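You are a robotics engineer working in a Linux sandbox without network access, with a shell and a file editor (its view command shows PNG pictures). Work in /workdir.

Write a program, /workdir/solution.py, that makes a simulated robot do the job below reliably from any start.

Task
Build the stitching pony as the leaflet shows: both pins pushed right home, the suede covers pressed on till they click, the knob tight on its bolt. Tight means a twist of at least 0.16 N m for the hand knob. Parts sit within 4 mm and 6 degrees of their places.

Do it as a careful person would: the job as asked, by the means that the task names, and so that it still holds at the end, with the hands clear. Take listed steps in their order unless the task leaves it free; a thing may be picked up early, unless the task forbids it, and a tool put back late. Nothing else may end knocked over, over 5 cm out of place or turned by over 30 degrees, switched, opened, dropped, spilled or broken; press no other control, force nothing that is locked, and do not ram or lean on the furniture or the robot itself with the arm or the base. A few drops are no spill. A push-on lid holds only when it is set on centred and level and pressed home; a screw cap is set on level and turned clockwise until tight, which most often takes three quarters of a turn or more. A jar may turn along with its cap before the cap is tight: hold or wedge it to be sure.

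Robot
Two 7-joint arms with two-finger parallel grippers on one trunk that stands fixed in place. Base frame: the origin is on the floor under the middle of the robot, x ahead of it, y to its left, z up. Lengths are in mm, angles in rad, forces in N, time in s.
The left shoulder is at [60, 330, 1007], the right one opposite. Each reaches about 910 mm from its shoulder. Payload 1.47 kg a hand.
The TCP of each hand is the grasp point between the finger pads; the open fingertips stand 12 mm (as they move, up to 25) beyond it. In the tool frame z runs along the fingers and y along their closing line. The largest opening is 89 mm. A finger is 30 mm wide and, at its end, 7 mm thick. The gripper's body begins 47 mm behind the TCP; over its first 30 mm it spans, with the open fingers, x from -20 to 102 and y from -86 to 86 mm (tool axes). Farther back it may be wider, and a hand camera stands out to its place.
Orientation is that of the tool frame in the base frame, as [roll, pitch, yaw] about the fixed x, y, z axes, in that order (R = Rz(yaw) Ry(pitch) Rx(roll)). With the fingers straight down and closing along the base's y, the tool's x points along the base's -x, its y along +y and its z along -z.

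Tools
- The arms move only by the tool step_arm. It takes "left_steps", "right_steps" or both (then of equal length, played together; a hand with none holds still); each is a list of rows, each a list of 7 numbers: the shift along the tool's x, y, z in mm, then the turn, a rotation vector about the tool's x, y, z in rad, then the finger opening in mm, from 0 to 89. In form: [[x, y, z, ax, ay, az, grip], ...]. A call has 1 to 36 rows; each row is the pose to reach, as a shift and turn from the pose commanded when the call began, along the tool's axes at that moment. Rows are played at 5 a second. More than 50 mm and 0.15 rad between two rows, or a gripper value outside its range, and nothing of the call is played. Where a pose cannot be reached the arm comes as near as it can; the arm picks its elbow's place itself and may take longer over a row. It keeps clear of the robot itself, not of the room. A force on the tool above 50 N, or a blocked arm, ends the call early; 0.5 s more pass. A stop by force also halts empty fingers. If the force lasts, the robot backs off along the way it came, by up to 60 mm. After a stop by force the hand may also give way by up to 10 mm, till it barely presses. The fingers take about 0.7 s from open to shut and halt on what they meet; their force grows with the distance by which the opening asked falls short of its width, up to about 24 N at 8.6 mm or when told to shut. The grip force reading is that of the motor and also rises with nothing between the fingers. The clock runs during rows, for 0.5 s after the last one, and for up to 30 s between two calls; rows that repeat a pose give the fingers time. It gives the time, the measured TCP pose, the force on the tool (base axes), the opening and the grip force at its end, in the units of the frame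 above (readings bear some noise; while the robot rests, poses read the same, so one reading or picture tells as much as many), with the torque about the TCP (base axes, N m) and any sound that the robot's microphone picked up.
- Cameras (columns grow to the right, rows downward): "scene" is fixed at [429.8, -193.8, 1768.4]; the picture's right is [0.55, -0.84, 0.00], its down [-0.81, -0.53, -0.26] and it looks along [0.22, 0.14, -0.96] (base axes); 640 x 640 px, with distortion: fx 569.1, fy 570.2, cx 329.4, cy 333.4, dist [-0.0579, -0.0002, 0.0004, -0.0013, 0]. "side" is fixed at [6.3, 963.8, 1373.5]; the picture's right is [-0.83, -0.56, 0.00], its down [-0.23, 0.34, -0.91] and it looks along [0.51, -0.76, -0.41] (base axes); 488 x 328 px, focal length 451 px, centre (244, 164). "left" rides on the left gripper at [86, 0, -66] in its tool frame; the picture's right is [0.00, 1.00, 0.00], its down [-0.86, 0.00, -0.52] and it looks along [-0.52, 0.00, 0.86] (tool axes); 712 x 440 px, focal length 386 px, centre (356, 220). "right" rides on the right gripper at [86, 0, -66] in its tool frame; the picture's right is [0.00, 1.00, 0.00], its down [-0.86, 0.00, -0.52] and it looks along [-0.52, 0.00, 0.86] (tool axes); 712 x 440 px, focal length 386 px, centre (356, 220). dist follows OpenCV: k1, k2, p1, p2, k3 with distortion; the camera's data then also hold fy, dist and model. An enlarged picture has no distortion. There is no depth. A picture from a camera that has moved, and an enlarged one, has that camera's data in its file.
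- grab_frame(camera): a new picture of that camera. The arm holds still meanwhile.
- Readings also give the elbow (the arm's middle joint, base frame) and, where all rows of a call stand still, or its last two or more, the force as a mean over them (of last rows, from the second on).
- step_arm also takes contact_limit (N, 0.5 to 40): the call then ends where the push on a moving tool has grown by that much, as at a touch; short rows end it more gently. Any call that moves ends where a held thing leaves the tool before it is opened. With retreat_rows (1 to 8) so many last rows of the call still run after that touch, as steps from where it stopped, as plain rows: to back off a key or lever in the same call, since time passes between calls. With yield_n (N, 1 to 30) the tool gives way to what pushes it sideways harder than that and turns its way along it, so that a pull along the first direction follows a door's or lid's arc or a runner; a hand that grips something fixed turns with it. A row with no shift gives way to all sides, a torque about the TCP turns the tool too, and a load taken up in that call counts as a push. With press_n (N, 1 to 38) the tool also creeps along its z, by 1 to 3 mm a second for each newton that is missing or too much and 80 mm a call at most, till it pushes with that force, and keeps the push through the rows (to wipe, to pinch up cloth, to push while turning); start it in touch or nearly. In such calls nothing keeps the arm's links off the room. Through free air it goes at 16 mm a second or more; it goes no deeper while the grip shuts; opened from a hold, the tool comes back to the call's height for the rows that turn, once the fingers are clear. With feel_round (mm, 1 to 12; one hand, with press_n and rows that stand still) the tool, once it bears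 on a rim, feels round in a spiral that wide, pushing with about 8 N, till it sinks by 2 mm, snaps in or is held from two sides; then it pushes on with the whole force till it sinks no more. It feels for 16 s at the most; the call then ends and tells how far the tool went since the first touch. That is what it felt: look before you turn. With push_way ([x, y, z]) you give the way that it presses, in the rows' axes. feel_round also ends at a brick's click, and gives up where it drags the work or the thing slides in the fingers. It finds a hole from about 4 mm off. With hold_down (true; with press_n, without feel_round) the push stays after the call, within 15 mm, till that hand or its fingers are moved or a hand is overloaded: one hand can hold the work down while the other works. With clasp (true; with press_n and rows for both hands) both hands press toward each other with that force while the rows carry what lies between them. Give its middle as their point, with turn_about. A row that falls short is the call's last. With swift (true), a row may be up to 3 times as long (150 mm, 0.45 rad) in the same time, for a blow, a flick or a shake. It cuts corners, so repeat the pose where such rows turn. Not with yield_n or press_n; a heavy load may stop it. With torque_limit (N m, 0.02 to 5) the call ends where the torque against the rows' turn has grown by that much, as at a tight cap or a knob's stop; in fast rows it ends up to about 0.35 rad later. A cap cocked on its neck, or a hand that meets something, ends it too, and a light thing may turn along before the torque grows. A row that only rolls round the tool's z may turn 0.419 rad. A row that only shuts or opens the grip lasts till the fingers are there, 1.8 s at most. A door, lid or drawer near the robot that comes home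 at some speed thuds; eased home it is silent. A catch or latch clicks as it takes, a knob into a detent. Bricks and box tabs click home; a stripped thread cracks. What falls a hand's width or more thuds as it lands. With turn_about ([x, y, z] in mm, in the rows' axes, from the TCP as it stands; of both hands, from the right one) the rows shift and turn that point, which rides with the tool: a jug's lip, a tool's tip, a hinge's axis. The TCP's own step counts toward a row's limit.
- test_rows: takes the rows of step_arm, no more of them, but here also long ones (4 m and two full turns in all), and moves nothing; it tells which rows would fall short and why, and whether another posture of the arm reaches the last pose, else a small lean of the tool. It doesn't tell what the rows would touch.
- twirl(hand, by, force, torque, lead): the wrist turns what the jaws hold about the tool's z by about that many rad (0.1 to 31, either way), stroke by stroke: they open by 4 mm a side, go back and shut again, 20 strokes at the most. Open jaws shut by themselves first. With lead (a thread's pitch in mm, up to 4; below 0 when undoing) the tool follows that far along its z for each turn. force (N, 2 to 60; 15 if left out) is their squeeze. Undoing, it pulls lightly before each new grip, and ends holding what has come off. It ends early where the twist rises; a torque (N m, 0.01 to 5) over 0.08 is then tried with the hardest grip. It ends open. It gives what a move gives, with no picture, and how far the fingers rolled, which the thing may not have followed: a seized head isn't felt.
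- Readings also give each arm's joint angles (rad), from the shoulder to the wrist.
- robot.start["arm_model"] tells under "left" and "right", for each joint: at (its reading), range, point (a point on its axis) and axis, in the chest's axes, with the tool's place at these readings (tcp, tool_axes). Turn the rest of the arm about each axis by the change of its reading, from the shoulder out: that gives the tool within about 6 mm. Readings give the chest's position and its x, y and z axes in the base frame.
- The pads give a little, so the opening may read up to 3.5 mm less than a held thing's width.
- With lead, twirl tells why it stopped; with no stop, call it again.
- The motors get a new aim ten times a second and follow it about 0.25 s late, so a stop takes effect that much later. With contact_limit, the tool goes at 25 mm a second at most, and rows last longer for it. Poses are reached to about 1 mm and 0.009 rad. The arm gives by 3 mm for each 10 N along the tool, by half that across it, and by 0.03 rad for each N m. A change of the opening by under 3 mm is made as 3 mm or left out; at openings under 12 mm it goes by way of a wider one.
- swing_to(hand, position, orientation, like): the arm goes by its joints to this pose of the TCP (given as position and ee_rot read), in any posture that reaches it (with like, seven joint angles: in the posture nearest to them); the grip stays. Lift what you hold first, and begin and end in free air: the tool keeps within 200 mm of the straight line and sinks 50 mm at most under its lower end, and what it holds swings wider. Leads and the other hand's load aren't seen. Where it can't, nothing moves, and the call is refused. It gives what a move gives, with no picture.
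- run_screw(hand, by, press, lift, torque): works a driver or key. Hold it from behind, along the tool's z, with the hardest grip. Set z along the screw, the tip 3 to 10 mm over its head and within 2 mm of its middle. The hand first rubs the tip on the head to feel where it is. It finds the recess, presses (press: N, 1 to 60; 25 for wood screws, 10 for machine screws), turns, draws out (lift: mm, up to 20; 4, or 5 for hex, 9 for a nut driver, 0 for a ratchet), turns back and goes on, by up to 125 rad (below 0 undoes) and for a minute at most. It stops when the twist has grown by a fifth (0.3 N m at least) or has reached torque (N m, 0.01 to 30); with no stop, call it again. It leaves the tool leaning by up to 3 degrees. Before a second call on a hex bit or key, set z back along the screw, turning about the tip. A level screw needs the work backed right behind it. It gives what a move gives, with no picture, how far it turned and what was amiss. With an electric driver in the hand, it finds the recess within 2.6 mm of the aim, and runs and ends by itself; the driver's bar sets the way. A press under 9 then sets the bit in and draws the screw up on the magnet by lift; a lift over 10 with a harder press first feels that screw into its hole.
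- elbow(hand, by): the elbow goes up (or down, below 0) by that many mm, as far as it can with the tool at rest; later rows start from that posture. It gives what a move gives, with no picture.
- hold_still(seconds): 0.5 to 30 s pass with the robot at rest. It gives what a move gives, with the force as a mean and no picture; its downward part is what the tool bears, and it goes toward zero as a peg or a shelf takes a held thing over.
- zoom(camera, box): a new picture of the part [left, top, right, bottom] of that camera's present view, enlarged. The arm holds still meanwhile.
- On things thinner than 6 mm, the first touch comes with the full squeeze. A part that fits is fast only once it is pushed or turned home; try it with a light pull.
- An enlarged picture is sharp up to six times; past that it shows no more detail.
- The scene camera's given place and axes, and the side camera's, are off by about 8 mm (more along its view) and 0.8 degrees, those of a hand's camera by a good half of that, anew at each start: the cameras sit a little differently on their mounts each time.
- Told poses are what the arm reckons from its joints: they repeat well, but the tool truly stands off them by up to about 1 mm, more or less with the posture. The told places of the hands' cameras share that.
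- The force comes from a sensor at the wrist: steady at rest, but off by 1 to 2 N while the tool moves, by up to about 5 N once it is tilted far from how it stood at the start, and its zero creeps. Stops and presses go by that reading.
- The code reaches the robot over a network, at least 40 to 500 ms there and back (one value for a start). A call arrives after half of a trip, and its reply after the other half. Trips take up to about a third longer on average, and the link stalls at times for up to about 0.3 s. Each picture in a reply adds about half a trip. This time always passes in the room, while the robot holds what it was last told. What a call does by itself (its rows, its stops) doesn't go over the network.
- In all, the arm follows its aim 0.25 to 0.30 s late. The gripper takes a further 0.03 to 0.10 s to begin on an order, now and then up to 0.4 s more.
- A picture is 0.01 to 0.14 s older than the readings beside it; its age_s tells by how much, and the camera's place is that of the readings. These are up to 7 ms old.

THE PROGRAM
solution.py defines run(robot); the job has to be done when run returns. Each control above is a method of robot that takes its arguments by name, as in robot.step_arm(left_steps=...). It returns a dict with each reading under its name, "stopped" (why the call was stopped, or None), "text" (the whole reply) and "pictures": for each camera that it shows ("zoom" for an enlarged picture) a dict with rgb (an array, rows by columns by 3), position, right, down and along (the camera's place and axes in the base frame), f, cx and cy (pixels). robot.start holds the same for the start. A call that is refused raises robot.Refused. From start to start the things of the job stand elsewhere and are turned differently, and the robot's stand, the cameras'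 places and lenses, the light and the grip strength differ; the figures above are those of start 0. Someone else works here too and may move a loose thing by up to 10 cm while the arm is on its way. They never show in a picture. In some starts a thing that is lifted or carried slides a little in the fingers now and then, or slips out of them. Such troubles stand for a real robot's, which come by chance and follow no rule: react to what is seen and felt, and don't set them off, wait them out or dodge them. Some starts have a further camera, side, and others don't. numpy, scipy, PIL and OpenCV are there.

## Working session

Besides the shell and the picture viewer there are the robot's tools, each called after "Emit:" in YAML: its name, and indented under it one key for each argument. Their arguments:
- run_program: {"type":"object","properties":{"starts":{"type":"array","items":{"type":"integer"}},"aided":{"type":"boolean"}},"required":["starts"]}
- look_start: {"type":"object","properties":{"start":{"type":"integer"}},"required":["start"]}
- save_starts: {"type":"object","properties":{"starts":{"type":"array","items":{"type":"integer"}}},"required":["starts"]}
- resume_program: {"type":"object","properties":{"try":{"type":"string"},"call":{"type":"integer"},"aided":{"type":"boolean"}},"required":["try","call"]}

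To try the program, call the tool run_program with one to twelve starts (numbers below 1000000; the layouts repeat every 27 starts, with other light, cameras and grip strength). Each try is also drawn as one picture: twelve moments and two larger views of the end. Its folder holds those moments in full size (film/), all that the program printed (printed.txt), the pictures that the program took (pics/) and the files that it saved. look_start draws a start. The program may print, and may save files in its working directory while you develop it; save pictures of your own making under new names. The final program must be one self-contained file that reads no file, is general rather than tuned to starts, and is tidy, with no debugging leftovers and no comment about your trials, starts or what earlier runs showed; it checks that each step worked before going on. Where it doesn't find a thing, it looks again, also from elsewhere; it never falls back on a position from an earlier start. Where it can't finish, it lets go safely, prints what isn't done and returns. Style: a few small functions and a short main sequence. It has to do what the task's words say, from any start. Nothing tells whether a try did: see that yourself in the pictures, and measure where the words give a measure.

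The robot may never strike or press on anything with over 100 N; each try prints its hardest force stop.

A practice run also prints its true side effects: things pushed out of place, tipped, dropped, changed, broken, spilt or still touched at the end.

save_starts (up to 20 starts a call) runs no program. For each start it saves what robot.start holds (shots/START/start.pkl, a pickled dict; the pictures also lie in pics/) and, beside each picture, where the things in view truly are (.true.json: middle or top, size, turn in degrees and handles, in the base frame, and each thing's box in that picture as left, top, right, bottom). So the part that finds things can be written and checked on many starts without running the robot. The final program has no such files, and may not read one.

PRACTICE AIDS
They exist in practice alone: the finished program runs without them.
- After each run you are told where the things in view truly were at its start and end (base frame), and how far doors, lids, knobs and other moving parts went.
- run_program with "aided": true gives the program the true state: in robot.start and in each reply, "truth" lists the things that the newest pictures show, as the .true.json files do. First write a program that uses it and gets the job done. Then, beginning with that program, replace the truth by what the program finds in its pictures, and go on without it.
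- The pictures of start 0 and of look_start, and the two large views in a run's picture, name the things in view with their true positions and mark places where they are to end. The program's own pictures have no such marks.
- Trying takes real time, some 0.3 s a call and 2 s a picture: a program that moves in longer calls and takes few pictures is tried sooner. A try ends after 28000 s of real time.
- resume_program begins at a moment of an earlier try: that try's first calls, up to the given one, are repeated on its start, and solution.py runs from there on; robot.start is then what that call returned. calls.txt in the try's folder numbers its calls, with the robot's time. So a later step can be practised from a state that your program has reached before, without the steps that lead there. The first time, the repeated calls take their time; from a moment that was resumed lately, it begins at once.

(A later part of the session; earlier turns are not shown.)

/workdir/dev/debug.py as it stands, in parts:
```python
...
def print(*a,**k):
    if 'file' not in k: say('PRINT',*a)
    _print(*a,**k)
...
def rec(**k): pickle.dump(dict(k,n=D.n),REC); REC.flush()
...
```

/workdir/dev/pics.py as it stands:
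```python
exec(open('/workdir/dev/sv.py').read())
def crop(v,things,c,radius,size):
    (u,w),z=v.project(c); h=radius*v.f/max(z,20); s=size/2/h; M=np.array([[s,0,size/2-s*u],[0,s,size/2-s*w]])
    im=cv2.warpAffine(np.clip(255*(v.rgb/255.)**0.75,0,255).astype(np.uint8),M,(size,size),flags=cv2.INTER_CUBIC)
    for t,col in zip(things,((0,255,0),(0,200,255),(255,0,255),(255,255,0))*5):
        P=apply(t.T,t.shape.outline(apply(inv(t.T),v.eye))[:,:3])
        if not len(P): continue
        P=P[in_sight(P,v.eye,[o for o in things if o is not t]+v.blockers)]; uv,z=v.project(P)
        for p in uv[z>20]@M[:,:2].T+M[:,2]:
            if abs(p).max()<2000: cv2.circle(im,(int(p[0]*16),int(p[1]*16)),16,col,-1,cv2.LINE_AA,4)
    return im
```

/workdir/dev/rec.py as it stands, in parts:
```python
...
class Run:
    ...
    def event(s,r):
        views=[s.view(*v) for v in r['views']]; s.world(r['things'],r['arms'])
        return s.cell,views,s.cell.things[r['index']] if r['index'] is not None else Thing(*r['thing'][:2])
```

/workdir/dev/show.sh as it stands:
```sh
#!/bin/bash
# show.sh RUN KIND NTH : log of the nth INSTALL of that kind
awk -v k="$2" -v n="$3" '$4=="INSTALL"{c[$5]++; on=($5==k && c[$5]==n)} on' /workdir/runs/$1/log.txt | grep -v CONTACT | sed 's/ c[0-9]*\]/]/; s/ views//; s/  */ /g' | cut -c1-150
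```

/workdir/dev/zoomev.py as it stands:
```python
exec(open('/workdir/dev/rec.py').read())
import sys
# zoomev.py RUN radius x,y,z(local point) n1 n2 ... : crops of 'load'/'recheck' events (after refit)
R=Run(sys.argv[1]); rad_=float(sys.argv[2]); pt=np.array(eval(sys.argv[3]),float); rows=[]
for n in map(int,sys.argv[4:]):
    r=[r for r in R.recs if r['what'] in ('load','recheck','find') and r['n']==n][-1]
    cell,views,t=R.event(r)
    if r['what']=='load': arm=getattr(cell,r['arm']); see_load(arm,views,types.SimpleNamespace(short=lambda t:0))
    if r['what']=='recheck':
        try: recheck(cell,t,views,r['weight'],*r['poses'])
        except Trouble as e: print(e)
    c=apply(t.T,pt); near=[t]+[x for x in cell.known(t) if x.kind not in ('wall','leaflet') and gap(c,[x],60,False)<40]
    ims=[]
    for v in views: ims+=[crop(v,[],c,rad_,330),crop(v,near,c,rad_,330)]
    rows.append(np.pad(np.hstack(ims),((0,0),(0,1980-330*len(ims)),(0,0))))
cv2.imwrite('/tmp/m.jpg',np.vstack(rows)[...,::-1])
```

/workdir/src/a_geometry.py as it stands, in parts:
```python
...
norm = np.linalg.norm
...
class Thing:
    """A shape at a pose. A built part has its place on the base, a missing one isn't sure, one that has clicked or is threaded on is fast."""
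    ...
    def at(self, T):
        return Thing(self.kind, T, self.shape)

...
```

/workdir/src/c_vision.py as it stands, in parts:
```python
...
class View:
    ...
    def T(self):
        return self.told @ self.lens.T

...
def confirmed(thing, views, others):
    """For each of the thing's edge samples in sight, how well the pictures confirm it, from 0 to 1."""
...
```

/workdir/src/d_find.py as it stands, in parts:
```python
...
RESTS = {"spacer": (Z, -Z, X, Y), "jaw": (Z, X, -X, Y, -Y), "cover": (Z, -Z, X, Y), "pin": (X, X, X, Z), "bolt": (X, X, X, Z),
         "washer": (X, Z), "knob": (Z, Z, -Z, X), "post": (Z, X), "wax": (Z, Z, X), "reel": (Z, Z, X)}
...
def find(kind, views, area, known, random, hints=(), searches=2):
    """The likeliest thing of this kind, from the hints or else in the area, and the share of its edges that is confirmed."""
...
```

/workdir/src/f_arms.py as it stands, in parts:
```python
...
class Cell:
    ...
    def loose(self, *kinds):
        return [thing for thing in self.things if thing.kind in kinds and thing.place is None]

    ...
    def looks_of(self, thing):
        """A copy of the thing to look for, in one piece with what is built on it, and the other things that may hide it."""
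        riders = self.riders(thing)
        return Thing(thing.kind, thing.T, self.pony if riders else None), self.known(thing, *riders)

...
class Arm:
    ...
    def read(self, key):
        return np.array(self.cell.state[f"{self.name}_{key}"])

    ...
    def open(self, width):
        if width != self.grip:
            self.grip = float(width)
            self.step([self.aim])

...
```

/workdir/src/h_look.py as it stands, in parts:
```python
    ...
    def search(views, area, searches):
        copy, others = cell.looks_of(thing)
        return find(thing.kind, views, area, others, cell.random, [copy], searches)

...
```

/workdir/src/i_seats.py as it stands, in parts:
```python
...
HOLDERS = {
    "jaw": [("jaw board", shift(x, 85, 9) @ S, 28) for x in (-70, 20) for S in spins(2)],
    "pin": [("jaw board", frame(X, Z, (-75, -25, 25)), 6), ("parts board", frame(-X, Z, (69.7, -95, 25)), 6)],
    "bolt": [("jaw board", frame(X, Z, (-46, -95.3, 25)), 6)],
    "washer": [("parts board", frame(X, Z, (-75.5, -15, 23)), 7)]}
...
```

View /tmp/m.jpg

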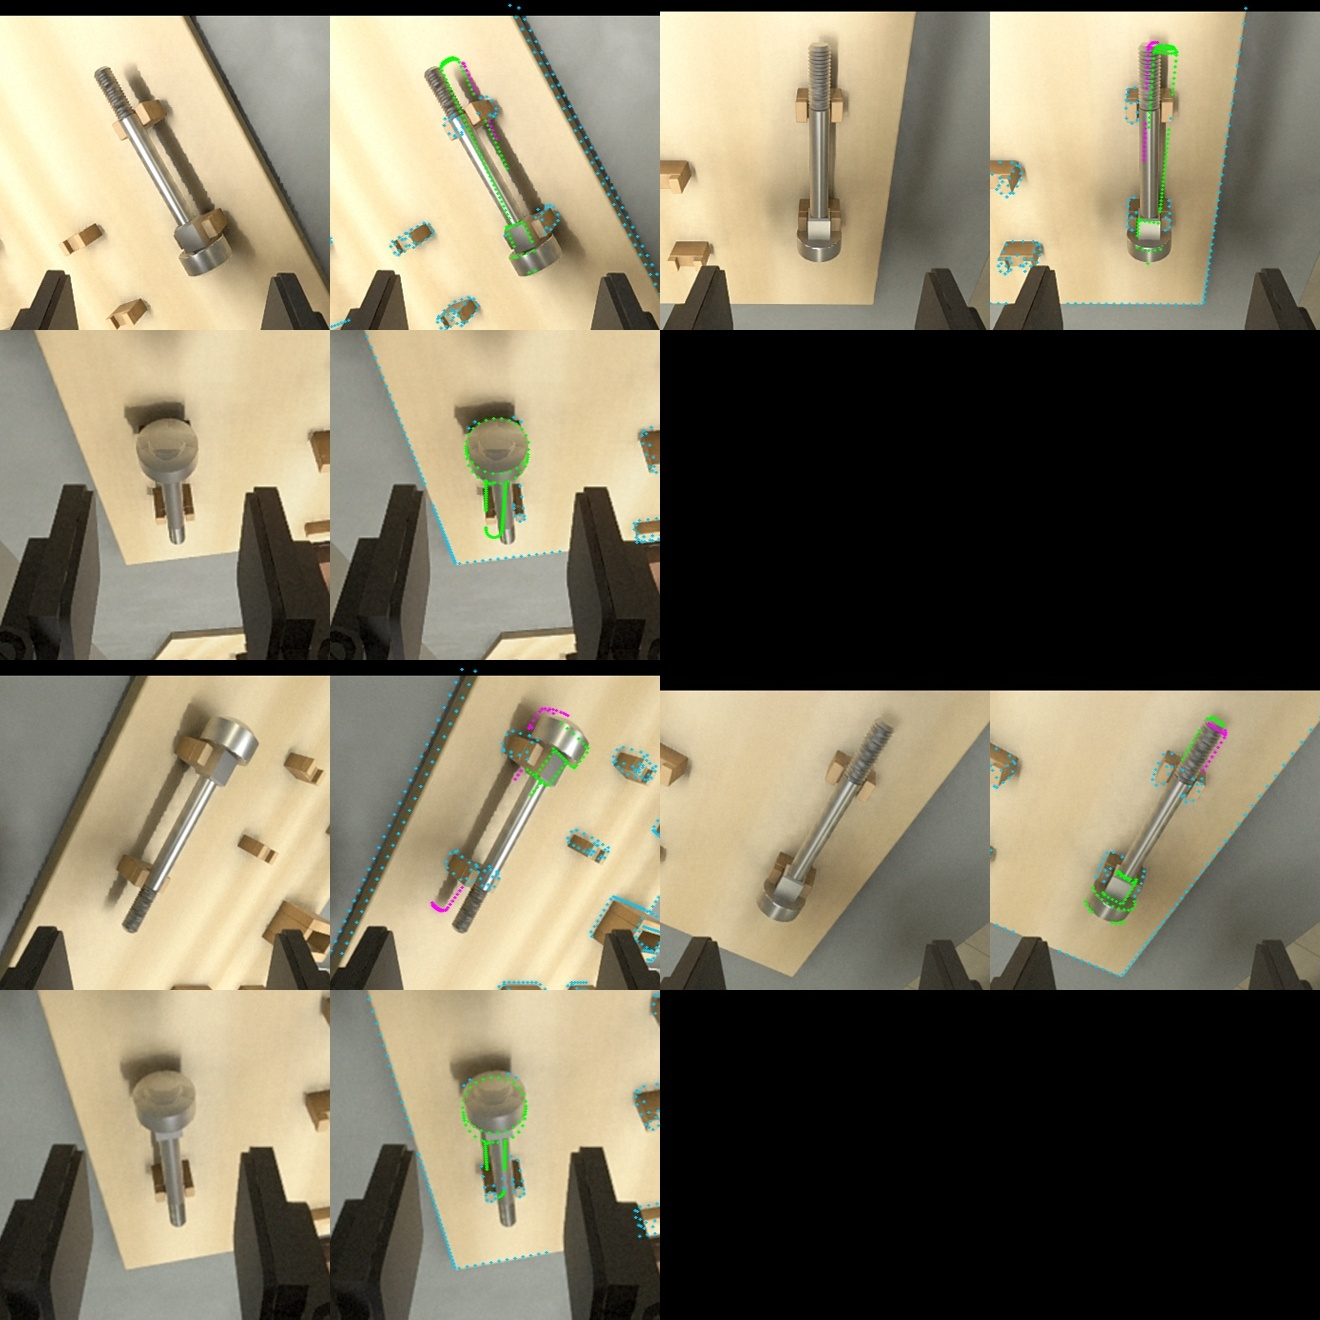

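```bash
cd /workdir && cat > dev/find2.py <<'E'
exec(open('/workdir/dev/rec.py').read())
import sys,time
np.set_printoptions(precision=1,suppress=True,linewidth=200)
def tru(truth,t):
    c=[np.array(x['centre']) for x in truth if NAMES.get(x['name'])==t.kind]
    if not c: return np.full(3,np.nan)
    m=t.middle; return m-min(c,key=lambda p:norm(p-m))
for run in sys.argv[1:]:
    R=Run(run)
    for r in R.recs:
        if r['what']!='find' or r['thing'][0] not in RESTS or len(r['views'])>2: continue
        if r['share']>0.84 and norm(tru(r['truth'],Thing(*r['thing'][:2])))<2.5: continue
        cell,views,t=R.event(r); mine=min(cell.loose(t.kind),key=lambda x:norm(x.middle-t.middle)); copy,others=cell.looks_of(mine); rng=np.random.default_rng(0)
        def ev(x): m=confirmed(x,views,others); return f"{m.mean():.2f} e{(m-.45).sum():.0f} err {norm(tru(r['truth'],x)):.1f}"
        out=f"{run[:3]} {run[9:]} {r['n']} {t.kind}: was {ev(t)}"
        H=[copy.at(b.T@place) for kind,place,_ in HOLDERS.get(t.kind,()) for b in cell.loose(kind)]
        H=[h for h in H if norm(h.middle-copy.middle)<25]
        if H: a,_=find(t.kind,views,r['area'],others,rng,[t.at(t.T)]+H,0); out+=f" | holder {ev(a)}"
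        SURE=2; a,_=find(t.kind,views,r['area'],others,rng,[t.at(t.T)],1); SURE=0.6; out+=f" | more {ev(a)} rot {np.degrees(np.arccos(abs(a.T[:3,2]@t.T[:3,2]).clip(0,1))):.0f}"
        print(out,flush=True)
E
export OMP_NUM_THREADS=1 OPENBLAS_NUM_THREADS=1; python3 dev/find2.py $(cd runs; ls -d 041_* | grep -v t34) > /tmp/l1.txt 2>&1 & python3 dev/find2.py $(cd runs; ls -d 040_*) > /tmp/l2.txt 2>&1; wait; cat /tmp/l1.txt /tmp/l2.txt | sort -k4,4 -s
```

```text
041 172 440 bolt: was 0.84 e135 err 0.8 | holder 0.84 e138 err 0.8 | more 0.84 e135 err 0.8 rot 0
041 200 480 bolt: was 0.75 e109 err 3.6 | holder 0.75 e109 err 3.6 | more 0.73 e99 err 3.2 rot 1
041 29 406 bolt: was 0.83 e133 err 1.6 | holder 0.84 e133 err 1.4 | more 0.83 e134 err 1.6 rot 0
041 57 398 bolt: was 0.65 e73 err 3.9 | holder 0.83 e145 err 1.5 | more 0.76 e108 err 2.7 rot 4
041 57 537 bolt: was 0.77 e122 err 0.8 | more 0.78 e117 err 0.6 rot 1
041 86 559 bolt: was 0.82 e122 err 0.5 | holder 0.81 e121 err 0.6 | more 0.82 e122 err 0.5 rot 0
040 0 411 bolt: was 0.77 e115 err 1.2 | holder 0.77 e115 err 1.2 | more 0.76 e113 err 1.2 rot 0
040 1 467 bolt: was 0.82 e134 err 1.8 | holder 0.85 e142 err 1.8 | more 0.85 e142 err 1.8 rot 0
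040 15 457 bolt: was 0.83 e137 err 1.2 | holder 0.84 e138 err 1.2 | more 0.83 e138 err 1.1 rot 0
040 18 446 bolt: was 0.83 e129 err 2.3 | holder 0.82 e128 err 2.2 | more 0.81 e123 err 2.3 rot 0
040 4 465 bolt: was 0.73 e88 err 4.9 | holder 0.80 e126 err 3.2 | more 0.80 e126 err 3.2 rot 12
041 116 314 cover: was 0.81 e152 err 0.9 | more 0.81 e151 err 0.9 rot 0
041 200 308 cover: was 0.74 e94 err 0.7 | more 0.75 e100 err 1.8 rot 2
041 200 375 cover: was 0.53 e20 err 219.9 | more 0.79 e97 err 0.9 rot 82
041 200 389 cover: was 0.83 e133 err 2.3 | more 0.83 e131 err 2.4 rot 0
041 200 432 cover: was 0.83 e124 err 1.5 | more 0.85 e142 err 1.5 rot 4
041 228 332 cover: was 0.79 e140 err 1.9 | more 0.79 e139 err 1.9 rot 0
041 256 363 cover: was 0.81 e144 err 1.4 | more 0.81 e139 err 1.3 rot 1
041 29 326 cover: was 0.79 e114 err 0.6 | more 0.80 e117 err 0.6 rot 0
041 57 325 cover: was 0.82 e143 err 2.1 | more 0.84 e154 err 1.2 rot 5
041 86 463 cover: was 0.81 e136 err 1.9 | more 0.74 e114 err 1.9 rot 7
041 86 487 cover: was 0.79 e144 err 1.0 | more 0.79 e144 err 1.0 rot 0
040 0 312 cover: was 0.76 e120 err 0.4 | more 0.82 e143 err 2.0 rot 0
040 0 374 cover: was 0.78 e137 err 0.7 | more 0.86 e165 err 0.8 rot 3
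040 1 352 cover: was 0.74 e112 err 1.4 | more 0.80 e127 err 1.0 rot 5
040 15 335 cover: was 0.80 e114 err 1.5 | more 0.80 e112 err 1.7 rot 0
040 15 394 cover: was 0.79 e123 err 0.8 | more 0.80 e128 err 0.8 rot 0
040 16 314 cover: was 0.81 e150 err 1.4 | more 0.81 e151 err 1.3 rot 1
040 17 283 cover: was 0.86 e169 err 2.8 | more 0.86 e169 err 2.8 rot 0
040 18 409 cover: was 0.86 e145 err 2.9 | more 0.81 e116 err 2.8 rot 7
040 19 469 cover: was 0.76 e122 err 3.3 | more 0.94 e125 err 0.8 rot 8
040 4 367 cover: was 0.75 e119 err 2.9 | more 0.75 e119 err 2.9 rot 0
040 4 390 cover: was 0.80 e112 err 2.1 | more 0.84 e125 err 2.7 rot 1
040 4 425 cover: was 0.80 e137 err 3.5 | more 0.85 e158 err 2.2 rot 5
040 6 387 cover: was 0.51 e15 err 98.1 | more 0.52 e28 err 88.2 rot 89
041 116 121 jaw: was 0.80 e186 err 0.6 | more 0.80 e185 err 0.6 rot 0
041 144 116 jaw: was 0.83 e233 err 0.3 | more 0.83 e233 err 0.3 rot 0
041 144 164 jaw: was 0.82 e176 err 1.4 | holder 0.83 e176 err 1.4 | more 0.83 e177 err 1.4 rot 0
041 200 114 jaw: was 0.79 e190 err 1.5 | more 0.79 e186 err 0.8 rot 1
041 200 149 jaw: was 0.83 e206 err 1.0 | more 0.83 e207 err 1.0 rot 0
041 29 110 jaw: was 0.84 e209 err 1.2 | holder 0.84 e210 err 1.2 | more 0.84 e210 err 1.2 rot 0
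040 0 131 jaw: was 0.82 e208 err 0.9 | more 0.82 e206 err 0.9 rot 0
040 1 129 jaw: was 0.79 e202 err 2.2 | more 0.79 e202 err 2.2 rot 0
040 1 212 jaw: was 0.82 e212 err 2.3 | holder 0.81 e212 err 2.3 | more 0.82 e212 err 2.3 rot 0
040 14 119 jaw: was 0.83 e240 err 0.8 | more 0.83 e239 err 0.7 rot 0
040 15 140 jaw: was 0.79 e179 err 1.9 | more 0.79 e180 err 2.0 rot 0
040 15 179 jaw: was 0.76 e188 err 0.7 | holder 0.76 e188 err 2.3 | more 0.76 e187 err 2.3 rot 1
040 17 152 jaw: was 0.82 e229 err 1.8 | more 0.82 e228 err 1.7 rot 0
040 18 136 jaw: was 0.81 e246 err 2.2 | more 0.81 e246 err 2.2 rot 0
040 18 182 jaw: was 0.83 e228 err 1.8 | more 0.83 e228 err 1.8 rot 0
040 19 315 jaw: was 0.83 e183 err 1.7 | holder 0.85 e192 err 1.5 | more 0.85 e192 err 1.5 rot 0
040 4 186 jaw: was 0.83 e179 err 0.7 | holder 0.83 e177 err 0.7 | more 0.83 e179 err 0.8 rot 0
040 4 227 jaw: was 0.84 e204 err 2.0 | holder 0.84 e204 err 2.0 | more 0.84 e204 err 2.0 rot 0
041 116 528 knob: was 0.81 e117 err 1.6 | more 0.82 e118 err 1.6 rot 0
041 144 451 knob: was 0.75 e93 err 1.2 | more 0.74 e90 err 1.8 rot 2
041 172 548 knob: was 0.80 e102 err 0.7 | more 0.80 e102 err 0.7 rot 0
041 200 625 knob: was 0.82 e111 err 1.2 | more 0.82 e111 err 1.2 rot 1
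041 228 573 knob: was 0.83 e125 err 1.8 | more 0.84 e126 err 1.8 rot 0
041 29 507 knob: was 0.78 e99 err 3.4 | more 0.77 e96 err 3.9 rot 6
041 57 809 knob: was 0.82 e118 err 0.9 | more 0.83 e129 err 1.3 rot 5
041 86 693 knob: was 0.72 e77 err 2.3 | more 0.72 e77 err 2.3 rot 0
040 0 508 knob: was 0.81 e107 err 1.3 | more 0.80 e104 err 1.3 rot 1
040 1 681 knob: was 0.73 e79 err 1.7 | more 0.73 e82 err 1.8 rot 2
040 14 514 knob: was 0.83 e112 err 1.5 | more 0.82 e111 err 1.5 rot 0
040 18 636 knob: was 0.83 e116 err 2.5 | more 0.83 e116 err 2.5 rot 0
040 19 731 knob: was 0.80 e101 err 1.8 | more 0.80 e107 err 1.7 rot 0
040 4 589 knob: was 0.83 e61 err 3.7 | more 0.83 e61 err 4.8 rot 1
040 6 602 knob: was 0.81 e102 err 1.4 | more 0.81 e100 err 1.4 rot 1
041 116 208 pin: was 0.78 e85 err 0.7 | holder 0.79 e88 err 0.6 | more 0.79 e87 err 0.6 rot 0
041 116 266 pin: was 0.79 e86 err 1.8 | holder 0.79 e85 err 1.8 | more 0.79 e86 err 1.8 rot 0
041 144 195 pin: was 0.78 e87 err 0.9 | holder 0.78 e87 err 0.9 | more 0.78 e88 err 0.9 rot 0
041 144 246 pin: was 0.80 e100 err 0.9 | holder 0.81 e100 err 0.8 | more 0.80 e99 err 0.9 rot 0
041 172 258 pin: was 0.82 e99 err 1.2 | holder 0.82 e97 err 1.2 | more 0.81 e97 err 1.2 rot 0
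041 200 201 pin: was 0.82 e121 err 1.2 | more 0.82 e121 err 1.2 rot 0
041 200 264 pin: was 0.73 e79 err 0.9 | holder 0.73 e78 err 0.8 | more 0.73 e77 err 0.8 rot 0
041 228 192 pin: was 0.84 e107 err 1.1 | holder 0.84 e106 err 1.1 | more 0.83 e106 err 1.1 rot 0
041 228 245 pin: was 0.76 e85 err 1.8 | holder 0.77 e85 err 1.7 | more 0.77 e87 err 1.7 rot 0
041 256 262 pin: was 0.80 e92 err 0.4 | holder 0.80 e93 err 0.4 | more 0.80 e92 err 0.4 rot 0
041 256 315 pin: was 0.77 e89 err 1.6 | holder 0.77 e90 err 1.6 | more 0.77 e89 err 1.6 rot 0
041 29 207 pin: was 0.80 e94 err 2.3 | holder 0.80 e94 err 2.3 | more 0.80 e94 err 2.3 rot 0
041 29 256 pin: was 0.84 e107 err 2.0 | holder 0.84 e105 err 2.0 | more 0.84 e105 err 2.0 rot 0
041 86 206 pin: was 0.77 e88 err 0.8 | holder 0.77 e91 err 1.0 | more 0.77 e89 err 0.7 rot 0
041 86 369 pin: was 0.70 e75 err 3.7 | holder 0.71 e78 err 3.7 | more 0.75 e90 err 2.0 rot 0
041 86 418 pin: was 0.72 e78 err 2.4 | holder 0.71 e76 err 2.4 | more 0.71 e73 err 2.4 rot 0
040 0 216 pin: was 0.79 e93 err 1.4 | holder 0.79 e92 err 1.5 | more 0.78 e92 err 1.4 rot 0
040 0 264 pin: was 0.71 e73 err 1.3 | holder 0.71 e75 err 1.3 | more 0.71 e72 err 1.3 rot 0
040 1 257 pin: was 0.78 e91 err 2.5 | holder 0.78 e91 err 2.5 | more 0.78 e90 err 2.5 rot 0
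040 1 304 pin: was 0.72 e75 err 0.6 | holder 0.72 e75 err 0.7 | more 0.72 e74 err 0.6 rot 0
040 14 188 pin: was 0.83 e104 err 0.7 | holder 0.83 e104 err 0.7 | more 0.82 e105 err 0.7 rot 0
040 14 239 pin: was 0.79 e96 err 0.5 | more 0.80 e99 err 0.5 rot 0
040 14 271 pin: was 0.84 e107 err 1.0 | holder 0.84 e108 err 1.0 | more 0.84 e107 err 1.0 rot 0
040 15 220 pin: was 0.76 e94 err 1.7 | holder 0.77 e95 err 1.5 | more 0.76 e93 err 1.8 rot 0
040 15 285 pin: was 0.82 e104 err 1.3 | holder 0.82 e105 err 1.2 | more 0.82 e104 err 1.3 rot 0
040 16 219 pin: was 0.78 e89 err 0.7 | holder 0.79 e90 err 0.8 | more 0.78 e90 err 0.8 rot 0
040 16 265 pin: was 0.74 e76 err 1.6 | holder 0.74 e76 err 1.5 | more 0.75 e79 err 1.5 rot 0
040 17 184 pin: was 0.80 e96 err 1.7 | holder 0.80 e96 err 1.7 | more 0.80 e96 err 1.7 rot 0
040 17 234 pin: was 0.77 e92 err 0.8 | holder 0.78 e94 err 0.8 | more 0.78 e94 err 0.7 rot 0
040 18 273 pin: was 0.73 e76 err 1.7 | holder 0.74 e82 err 1.6 | more 0.74 e79 err 1.6 rot 0
040 18 320 pin: was 0.79 e94 err 1.4 | holder 0.79 e93 err 1.4 | more 0.79 e93 err 1.4 rot 0
040 19 422 pin: was 0.74 e83 err 1.3 | holder 0.74 e84 err 1.3 | more 0.74 e82 err 1.3 rot 0
040 4 275 pin: was 0.64 e50 err 6.8 | holder 0.78 e91 err 1.1 | more 0.65 e54 err 6.9 rot 0
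040 4 320 pin: was 0.72 e81 err 2.9 | holder 0.73 e83 err 3.0 | more 0.73 e84 err 2.9 rot 0
040 6 328 pin: was 0.79 e92 err 1.4 | holder 0.79 e92 err 1.3 | more 0.79 e91 err 1.2 rot 1
040 1 913 post: was 0.79 e62 err 5.3 | more 0.79 e62 err 5.1 rot 2
040 4 912 post: was 0.73 e71 err 3.4 | more 0.74 e73 err 1.9 rot 1
040 4 943 post: was 0.50 e12 err 331.4 | more 0.50 e12 err 331.4 rot 0
040 4 984 post: was 0.86 e71 err 1.3 | more 0.85 e71 err 1.3 rot 0
040 4 1020 post: was 0.50 e10 err 331.6 | more 0.50 e10 err 331.6 rot 0
040 4 1061 post: was 0.84 e97 err 3.3 | more 0.85 e98 err 3.2 rot 0
041 116 740 reel: was 0.80 e130 err 1.0 | more 0.80 e131 err 0.9 rot 0
041 144 658 reel: was 0.81 e134 err 0.7 | more 0.81 e134 err 0.7 rot 0
041 172 790 reel: was 0.82 e142 err 1.7 | more 0.82 e143 err 1.8 rot 0
041 200 833 reel: was 0.78 e124 err 0.6 | more 0.78 e124 err 0.6 rot 0
041 228 791 reel: was 0.82 e143 err 1.2 | more 0.82 e141 err 1.2 rot 0
041 256 797 reel: was 0.66 e79 err 0.5 | more 0.66 e79 err 0.6 rot 1
041 29 748 reel: was 0.78 e126 err 1.5 | more 0.78 e126 err 1.5 rot 0
041 57 1029 reel: was 0.77 e122 err 0.9 | more 0.78 e124 err 0.8 rot 0
041 86 937 reel: was 0.80 e129 err 1.4 | more 0.79 e131 err 1.4 rot 0
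040 0 732 reel: was 0.81 e136 err 1.2 | more 0.81 e137 err 1.3 rot 0
040 1 948 reel: was 0.73 e104 err 2.9 | more 0.72 e103 err 2.9 rot 0
040 14 742 reel: was 0.81 e134 err 0.9 | more 0.81 e134 err 0.9 rot 0
040 15 775 reel: was 0.83 e143 err 1.4 | more 0.83 e144 err 1.5 rot 0
040 16 727 reel: was 0.75 e115 err 0.9 | more 0.75 e116 err 0.9 rot 0
040 17 691 reel: was 0.80 e131 err 1.5 | more 0.79 e132 err 1.5 rot 1
040 19 940 reel: was 0.80 e134 err 1.5 | more 0.80 e135 err 1.6 rot 0
040 4 1183 reel: was 0.79 e129 err 1.0 | more 0.80 e129 err 1.0 rot 0
040 6 814 reel: was 0.78 e124 err 1.9 | more 0.78 e125 err 1.9 rot 0
041 256 118 spacer: was 0.81 e84 err 1.4 | more 0.81 e84 err 1.3 rot 1
041 29 79 spacer: was 0.79 e92 err 2.8 | more 0.79 e92 err 2.8 rot 0
041 86 83 spacer: was 0.83 e110 err 2.3 | more 0.83 e110 err 2.3 rot 0
040 0 85 spacer: was 0.85 e74 err 2.8 | more 0.85 e74 err 2.8 rot 0
040 18 86 spacer: was 0.81 e75 err 1.7 | more 0.80 e74 err 1.6 rot 1
041 228 525 washer: was 0.83 e65 err 1.4 | holder 0.83 e64 err 1.4 | more 0.83 e67 err 1.4 rot 1
040 15 503 washer: was 0.84 e49 err 1.3 | holder 0.85 e50 err 1.3 | more 0.84 e50 err 1.3 rot 0
040 16 447 washer: was 0.82 e61 err 1.6 | holder 0.80 e58 err 1.6 | more 0.81 e60 err 1.6 rot 0
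041 172 692 wax: was 0.54 e22 err 14.4 | more 0.55 e24 err 13.7 rot 1
041 256 677 wax: was 0.74 e59 err 1.2 | more 0.75 e57 err 1.5 rot 3
041 256 691 wax: was 0.73 e69 err 1.5 | more 0.75 e71 err 0.7 rot 3
041 29 671 wax: was 0.86 e111 err 3.9 | more 0.86 e111 err 3.9 rot 1
041 57 950 wax: was 0.83 e92 err 1.6 | more 0.84 e96 err 1.6 rot 0
040 14 655 wax: was 0.83 e97 err 0.6 | more 0.83 e94 err 0.6 rot 1
040 16 662 wax: was 0.83 e82 err 1.3 | more 0.83 e82 err 1.3 rot 0
```

```bash
cd /workdir && bash dev/show.sh 041_start57 bolt 2 | cut -c1-130; bash dev/show.sh 041_start57 bolt 3 | grep -v "recheck [bj]" | cut -c1-130; echo; bash dev/show.sh 041_start86 pin 1 | head -40
```

```text
[528 744s] INSTALL bolt
[528 744s] LOCATE bolt
[537 759s] find bolt [711.2 57.9 762.1] up [0.11, -0.99, -0.01] 0.77 2 true[-0.8 -0.1 0.1]
[537 759s] grip bolt left price 7.7 w 22 z [0.15, -0.25, -0.96] -> [0.24, -0.26, -0.93] local [ 4.4 -16.6 -22.5]
[540 765s] recheck bolt d[-0. 0.2 -0.1] r[-0.4 0. 1. ] share 0.82/141 1 true[-0.8 0. 0. ]
[543 769s] width 21.6 F [-1.4 -0.3 2.3]
[544 771s] PUT bolt
[551 778s] recheck base d[-0.1 -0.8 1.3] r[-0.6 -0.1 -0.1] share 0.88/2211 3 true[-0.4 -0.2 0.4]
[551 778s] recheck jaw d[-0. -0.3 -0.1] r[ 0.2 -0.1 0.1] share 0.92/182 3 true[-0.9 -0.5 0.2]
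[551 778s] load bolt tool d [1.3 0.3 0. ] r [-0. -0.5 -0.5] share 0.86/421 3 true[-0.2 0.6 0.1]
[551 778s] STEADY base
[551 778s] grip base right price 5.1 w 75.5 z [0.02, 0.7, -0.71] -> [0.02, 0.7, -0.71] local [30.5 -0. 46.5]
[557 790s] recheck base d[ 0.7 0.6 -0.2] r[0.5 0.1 0.2] share 0.90/385 1 true[0.2 0.4 0.2]
[560 795s] width 76.0 F [-1.3 -0.3 1.3]
[563 795s] recheck base d[-0.3 -0.8 0.1] r[-0.6 -0.2 -0.2] share 0.87/1260 3 true[-0.1 -0.3 0.3]
[563 795s] recheck jaw d[ 0.2 -0.1 -0. ] r[ 0. 0.1 -0.2] share 0.92/86 3 true[-0.5 -0.3 0.2]
[563 795s] load bolt tool d [ 0.2 -0. 0. ] r [0. 0.1 0. ] share 0.87/251 3 true[-0.2 0.3 0.5]
[567 811s] push 6 short 6.3 side [ 0.5 -0. 0.4] F [0.4 2.3 0.3] w 21.6
[570 811s] recheck base d[ 0.8 -0.8 -0.4] r[ 0.7 0.1 -0.1] share 0.81/1232 3 true[-0.3 -0.1 -0.1]
[570 811s] recheck jaw d[-0.5 -1.3 -0.2] r[ 0.8 -0.1 -0.3] share 0.90/111 3 true[-0.2 1.5 -0.1]
[570 811s] load bolt tool d [-0. 0. -0.1] r [-0. -0.1 -0. ] share 0.78/40 3 true[-0.2 -0.4 -0.1]
[574 813s] recheck base d[-0.3 2.4 0.2] r[ 0.1 -0.1 0.1] share 0.81/1229 3 true[-0.6 0.2 0.2]
[574 813s] recheck jaw d[-0.3 -1.3 -0.1] r[ 0.8 -0. -0.3] share 0.90/110 3 true[-0.4 0.6 0.2]
[574 813s] load bolt tool d [-0. 0. -0.1] r [-0. -0.1 -0. ] share 0.76/41 3 true[-0.2 -0.7 0.4]
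[580 836s] push 6 short 5.7 side [ 1.3 -0. 0.4] F [0. 2.2 0. ] w 21.6
[583 836s] recheck base d[ 1. -3.4 0. ] r[ 0.1 0. -0. ] share 0.81/1248 3 true[-0.6 -0.1 0.2]
[583 836s] recheck jaw d[-0.5 -1.3 -0.2] r[ 0.8 -0.2 -0.2] share 0.90/112 3 true[-0.6 1.2 0.2]
[583 836s] load bolt tool d [ 0. 0. -0.1] r [-0. -0.1 -0. ] share 0.77/38 3 true[-0.4 -0.1 0.9]
[590 844s] recheck base d[-0.7 2.3 0.3] r[-0.8 -0. -0.1] share 0.85/1764 3 true[-0.3 0.1 0.5]
[590 844s] recheck jaw d[ 0. -0.2 0. ] r[ 0. 0. -0.1] share 0.85/146 3 true[-0.8 -0.2 0.4]
[590 844s] recheck bolt d[-0.9 7.5 -0.5] r[-0.6 0. 0.1] share 0.82/110 3 true[-1.1 0.5 2.1]
[590 844s] rest bolt short 12.8 fast False
[590 844s] PRINT Starting this step afresh: the bolt isn't home
[590 844s] CLEAR_HANDS
[596 859s] LOCATE base
[601 866s] find base [718.6 -54.8 849.5] up [0.0, 0.0, 1.0] 0.86 2 true[ 0.6 0.2 80.5]
[601 866s] INSTALL bolt
[611 880s] grip bolt left price 4.9 w 22 z [0.11, -0.87, -0.48] -> [0.11, -0.87, -0.48] local [ 0. -0.1 -29.7]
[616 888s] width 22.1 F [-0.9 0.1 0.3]
[617 890s] PUT bolt
[624 896s] load bolt tool d [ 0.7 -0.5 0.7] r [0.3 0.6 0.3] share 0.80/399 3 true[-0.4 -1.6 0.5]
[624 896s] STEADY base
[624 896s] grip base right price 5.0 w 75.5 z [0.02, 0.7, -0.71] -> [0.02, 0.7, -0.71] local [30.5 0. 46.5]
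[632 910s] width 76.0 F [-1.1 -0.8 0.8]
[635 910s] load bolt tool d [ 0.4 -0.1 0.2] r [0.1 0.3 0.1] share 0.80/229 3 true[-0.5 -0.8 0.1]
[639 926s] push 6 short 6.2 side [ 0.4 -0. 0.6] F [-0.1 2.7 0.5] w 22.1
[642 926s] load bolt tool d [ 0.1 -0. 0.1] r [0. 0.1 0. ] share 0.76/40 3 true[-0.9 -1. 0.5]
[646 928s] load bolt tool d [ 0.1 -0. -0. ] r [ 0. -0. 0.] share 0.76/41 3 true[-0.7 -0.8 0.4]
[652 951s] push 6 short 5.0 side [ 1.6 -0. 0.4] F [0. 3. 1.9] w 22.1
[655 951s] load bolt tool d [0. 0. 0.] r [-0. -0. -0.] share 0.74/43 3 true[-1.2 -0.6 0.4]
[659 954s] load bolt tool d [-0. -0. -0.] r [ 0. -0. 0.] share 0.72/42 3 true[-1.1 -0.6 0.4]
[665 976s] push 6 short 6.6 side [ 1. -0. 0.2] F [ 1.3 2.2 -0.2] w 22.1
[668 976s] load bolt tool d [ 0. 0. -0.] r [-0. -0. -0.] share 0.74/43 3 true[-0.8 -1. 0.7]
[672 979s] load bolt tool d [ 0. -0. 0.] r [ 0. -0. 0.] share 0.78/40 3 true[-0.5 -0.6 0.7]
[678 1001s] push 6 short 6.2 side [ 0.5 -0. -0.3] F [ 0.7 2.4 -0.5] w 22.1
[681 1001s] load bolt tool d [-0. 0. -0.] r [-0. -0.1 -0. ] share 0.73/42 3 true[-0.5 -1. 0.9]
[685 1003s] load bolt tool d [-0. 0. -0.1] r [-0. -0.1 -0. ] share 0.73/40 3 true[-0.8 -1.3 1.1]
[691 1026s] push 6 short 6.1 side [ 0.8 -0. 0.6] F [1.6 2.6 0. ] w 22.1
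[694 1026s] load bolt tool d [-0. 0. -0.1] r [-0. -0.1 -0. ] share 0.73/41 3 true[-0.2 -0.7 0.6]
[698 1028s] load bolt tool d [-0. 0. -0.1] r [ 0. -0.1 -0. ] share 0.74/39 3 true[-0.8 -0.8 0.8]
[704 1051s] push 6 short 7.3 side [ 0.6 -0. -0.5] F [1.2 1.9 0.3] w 22.1
[707 1051s] load bolt tool d [-0. 0. -0.] r [-0. -0. -0.] share 0.72/40 3 true[-1.2 -0.6 0.9]
[711 1053s] load bolt tool d [ 0. 0. -0.] r [-0. 0. -0.] share 0.73/40 3 true[-0.7 -0.5 1.2]
[717 1075s] push 6 short 7.0 side [ 0.8 -0. -0.6] F [ 1.8 2.5 -0.3] w 22.1
[720 1075s] load bolt tool d [-0. 0. -0.] r [-0. -0. -0.] share 0.73/40 3 true[-0.3 -0.8 0.9]
[724 1078s] load bolt tool d [-0. 0. -0.] r [-0. -0. -0.] share 0.74/41 3 true[-0.7 -0.9 1. ]
[730 1100s] push 6 short 6.2 side [ 0.9 -0. 0.4] F [0.5 2.1 1.9] w 22.1
[733 1100s] load bolt tool d [0.1 0. 0.1] r [-0. 0.1 -0. ] share 0.72/40 3 true[-0.5 -0.9 0.9]
[737 1103s] load bolt tool d [0.1 0. 0.1] r [-0. 0.1 -0. ] share 0.73/39 3 true[-0.9 -1.3 0.2]
[742 1125s] push 6 short -2.6 side [ 1.1 -0. 0.6] F [0.3 4.2 2.2] w 22.1
[745 1125s] load bolt tool d [-0.2 0. -0.2] r [-0. -0.2 -0. ] share 0.76/24 3 true[-0.4 -0.9 1. ]
[752 1132s] rest bolt short -0.4 fast False
[752 1132s] checkpoint 752

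[195 291s] INSTALL pin
[195 291s] LOCATE pin
[206 310s] find pin [596.9 227. 765.8] up [0.98, -0.18, 0.0] 0.77 2 true[-0.1 0. 0.8]
[206 310s] grip pin left price 5.8 w 18 z [0.18, 0.03, -0.98] -> [0.76, 0.0, -0.64] local [ 15.8 0. -23. ]
[209 318s] recheck pin d[-1.3 -0.6 0. ] r[ 0.2 0. -0. ] share 0.68/140 1 true[-1.4 -0.6 0.8]
[212 323s] width 17.7 F [-0.1 0.2 0.3]
[213 325s] PUT pin
[223 340s] recheck base d[-0.3 -0.2 0.3] r[ 0.1 -0.3 0. ] share 0.84/1608 3 true[ 0.1 -0.2 0.5]
[223 340s] load pin tool d [0.4 0.1 0.8] r [ 0. 0.6 -0.1] share 0.81/327 3 true[-0.8 0.1 0.8]
[223 340s] STEADY base
[223 340s] grip base right price 5.0 w 75.5 z [-0.0, 0.71, -0.71] -> [-0.0, 0.71, -0.71] local [30.5 0. 46.5]
[228 349s] recheck base d[1.3 0.8 1.2] r[0.1 0.2 0.1] share 0.90/315 1 true[1.3 0.5 1.7]
[231 354s] width 76.2 F [-0.2 -1.7 0.3]
[234 354s] recheck base d[-0.3 0.3 -0.2] r[-0.1 -0.2 -0.1] share 0.85/966 3 true[-0. 0.9 1.5]
[234 354s] load pin tool d [ 0.1 -0. 1.3] r [0. 1. 0.1] share 0.68/177 3 true[ 0.2 0.1 -0.1]
[237 360s] push 6 short 70.6 side [ 0.5 0. -0.7] F [ 0. 2. -0.3] w 17.7
[241 361s] recheck base d[-0.5 0.5 0.1] r[-0.1 -0. 0.1] share 0.84/991 3 true[-0.5 0.3 1.6]
[241 361s] load pin tool d [ 0.1 -0.1 -0.3] r [ 0. -0.2 0.1] share 0.70/163 3 true[ 0.6 -0.6 -0.6]
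[244 367s] push 6 short 69.7 side [ 0.7 0. -1.5] F [-0.5 2.6 0. ] w 17.7
[248 368s] recheck base d[-0.1 -0.2 -0.2] r[-0.1 0. 0.1] share 0.84/985 3 true[-0.6 0.1 1.5]
[248 368s] load pin tool d [ 0. -0.2 -0.7] r [ 0. -0.6 0.2] share 0.72/162 3 true[ 0.8 -1. -1. ]
[251 373s] push 6 short 70.4 side [ 0.5 0. -1. ] F [-0.3 1.8 0.1] w 17.7
[255 374s] recheck base d[-0.1 -0.7 0. ] r[-0. 0. -0.1] share 0.85/986 3 true[-0.7 0.4 1.5]
[255 374s] load pin tool d [ 0.2 -0.1 -0.9] r [ 0. -0.8 0.1] share 0.75/162 3 true[ 0. -1.5 -0.9]
[258 379s] push 6 short 70.6 side [ 0.4 0. -0.7] F [-0.1 1. -0.8] w 17.7
[262 380s] recheck base d[ 0.7 -0.5 -0.1] r[-0. 0. -0.2] share 0.84/973 3 true[-0. -0.1 1.4]
[262 380s] load pin tool d [ 0.2 -0.2 -1.1] r [-0. -1.1 0.2] share 0.72/158 3 true[ 0.3 -0.7 -0.8]
[265 386s] push 6 short 69.8 side [ 0.6 0. -0.6] F [-0.6 2. -0.9] w 17.7
[269 387s] recheck base d[ 0. -0.4 -0.1] r[-0. 0. 0.2] share 0.85/973 3 true[-1. 0.5 1.3]
[269 387s] load pin tool d [ 0.2 -0.1 -0.7] r [-0. -0.7 0.1] share 0.74/158 3 true[ 0.7 -0.7 -0.4]
[272 392s] push 6 short 69.8 side [ 1. 0. -0.5] F [-0.9 2. -0.2] w 17.7
[276 393s] recheck base d[0.2 0. 0.2] r[ 0. -0. -0.3] share 0.84/965 3 true[-0.8 0.5 1.5]
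[276 393s] load pin tool d [ 0.2 -0.1 -0.3] r [-0. -0.4 0.1] share 0.76/154 3 true[ 0.3 -0.1 -0.9]
[279 398s] push 6 short 70.7 side [ 0.6 -0. -0.7] F [-0.1 1.9 -0.6] w 17.7
[283 399s] recheck base d[ 0.2 -0.7 -0.2] r[0. 0. 0.2] share 0.85/969 3 true[-0.6 -0.2 1.3]
[283 399s] load pin tool d [ 0.5 -0.1 -0.7] r [-0. -0.8 0.1] share 0.74/154 3 true[ 0.5 0.3 -0.9]
[286 405s] push 6 short 71.2 side [ 0.4 0. -0.8] F [-0.5 1.8 -0.1] w 17.7
[290 406s] recheck base d[ 0.4 -0.2 0.2] r[ 0. -0. -0.2] share 0.85/956 3 true[-0.2 0.7 1.5]
[290 406s] load pin tool d [ 0.5 0. -0.3] r [ 0. -0.4 -0. ] share 0.79/155 3 true[ 0.3 0.4 -1.2]
[293 411s] push 6 short 71.8 side [ 0.9 -0. -0.5] F [-0.7 2.1 -0.3] w 17.7
```

```bash
cd /workdir && cat > /tmp/t.py <<'E'
import re,glob,sys,numpy as np
for f in sorted(sum([glob.glob(f'runs/{r}_start*/log.txt') for r in sys.argv[2:]],[])):
    on=False; out=[]; last=None
    for l in open(f):
        if 'INSTALL' in l: on=l.split()[-1]==sys.argv[1]
        if not on: continue
        if m:=re.search(r'push \d+ short (\S+)',l): last=float(m.group(1)); out.append(f'{last:.0f}' if last>20 else f'{last:.1f}')
        elif last is not None and (m:=re.search(r'recheck base d\[(.*?)\]',l)):
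            if last<20: out[-1]+=f'({last+abs(float(m.group(1).split()[1])):.1f})'
            last=None
        elif m:=re.search(r'rest \w+ short (\S+)',l): out.append('REST '+m.group(1)); last=None
        elif 'PRESS' in l: out.append('PRESS')
    print(f.split('/')[1],' '.join(out))
E
python3 /tmp/t.py bolt 040 041;  python3 /tmp/t.py pin 040 041
```

```text
040_start0 -2.8(-1.7) REST -0.3
040_start1 5.5(8.4) 7.3(10.2) 6.0(8.4) 7.6(11.2) 7.2(10.0) 6.3(9.2) 7.3(10.7) -1.9(-0.3) REST 1.7 PRESS -3.7(-3.5) REST 1.5
040_start14 7.1(7.6) -3.0(-1.9) REST 1.3
040_start15 -4.0(-3.2) REST 1.0
040_start16 -1.7(-1.5) REST 0.4
040_start17 -4.3(-3.3) REST 1.1
040_start18 79 80 80 79 79 79 81 79 79 80 79 8.6(10.6) -3.3(-1.8) REST 1.1
040_start19 -3.2(-2.0) REST 0.5
040_start4 76 77 78 78 -3.7(-2.5) REST -0.3
040_start6 -3.7(-1.4) REST -0.8
041_start116 -4.2(-3.0) REST 1.9 PRESS -5.2(-4.3) REST 0.2
041_start144 -3.9(-2.6) REST 0.3
041_start172 -3.1(-2.3) REST 0.3
041_start200 -3.0(-2.3) REST 0.9
041_start228 5.9(7.9) 6.3(9.8) 6.6(10.4) 6.3(8.9) 6.7(10.3) 6.6(9.8) -2.5(-0.5) REST 1.0
041_start256 -2.8(-1.9) REST -0.5
041_start29 -3.7(-2.5) REST 1.1
041_start34 
041_start57 78 79 79 79 79 78 79 80 80 79 79 80 80 6.3(7.1) 5.7(9.1) REST 12.8 6.2(7.2) 5.0(9.1) 6.6(8.4) 6.2(8.9) 6.1(8.9) 7.3(9.9) 7.0(8.7) 6.2(10.5) -2.6(-1.6) REST -0.4
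041_start86 -4.1(-2.7) REST 0.2
040_start0 -2.4(0.0) REST -0.0 -2.6(-1.1) REST -0.1
040_start1 -2.3(0.7) REST 0.1 -2.0(-1.0) REST 0.0
040_start14 -2.1(-1.7) REST -0.3 3.3 REST 0.7 -3.1(-0.1) REST -0.6
040_start15 -2.3(-0.9) REST -0.4 -2.0(-0.6) REST -0.6
040_start16 -2.1(-1.1) REST -0.1 -2.8(-1.0) REST -0.4
040_start17 -2.0(0.0) REST -0.1 -1.6(0.4) REST 0.1
040_start18 -2.5(-0.8) REST 0.0 -3.0(-0.5) REST -0.2
040_start19 -1.5(0.0) REST 0.1 -2.0(-0.6) REST 0.1
040_start4 -1.7(-0.6) REST -0.2 -2.6(-0.5) REST -0.3
040_start6 -2.7(-0.7) REST -0.4 73 74 -1.9(0.6) REST -0.0
041_start116 -1.3(1.0) REST -0.1 -2.0(0.0) REST -0.3
041_start144 -2.0(-1.7) REST -0.5 -1.9(-0.5) REST -0.1
041_start172 -2.6(-0.8) REST -0.0 -1.8(-0.1) REST -0.0
041_start200 70 71 -2.5(-1.2) REST -0.4 -0.9(-0.1) REST 0.0
041_start228 -2.3(0.2) REST 0.1 -1.7(-0.1) REST -0.2
041_start256 -2.2(-0.2) REST 0.1 -2.5(-0.5) REST -0.3
041_start29 -1.9(-0.7) REST -0.2 73 71 72 -0.5(-0.1) REST -0.3
041_start34 72 -1.8(-1.5) REST -0.3 71 71 71 71 -2.3(0.0) REST -0.1
041_start57 -2.0(0.9) REST 0.0 -1.9(0.8) REST 0.1
041_start86 71 70 70 71 70 70 71 71 72 72 71 72 71 7.1 REST 3.3 -2.8(1.2) REST 0.1 -2.5(0.3) REST -0.0
```

```bash
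cd /workdir && python3 dev/zoomev.py 041_start86 45 0,0,70 223 234 262 290
```

```text
(no output)
```

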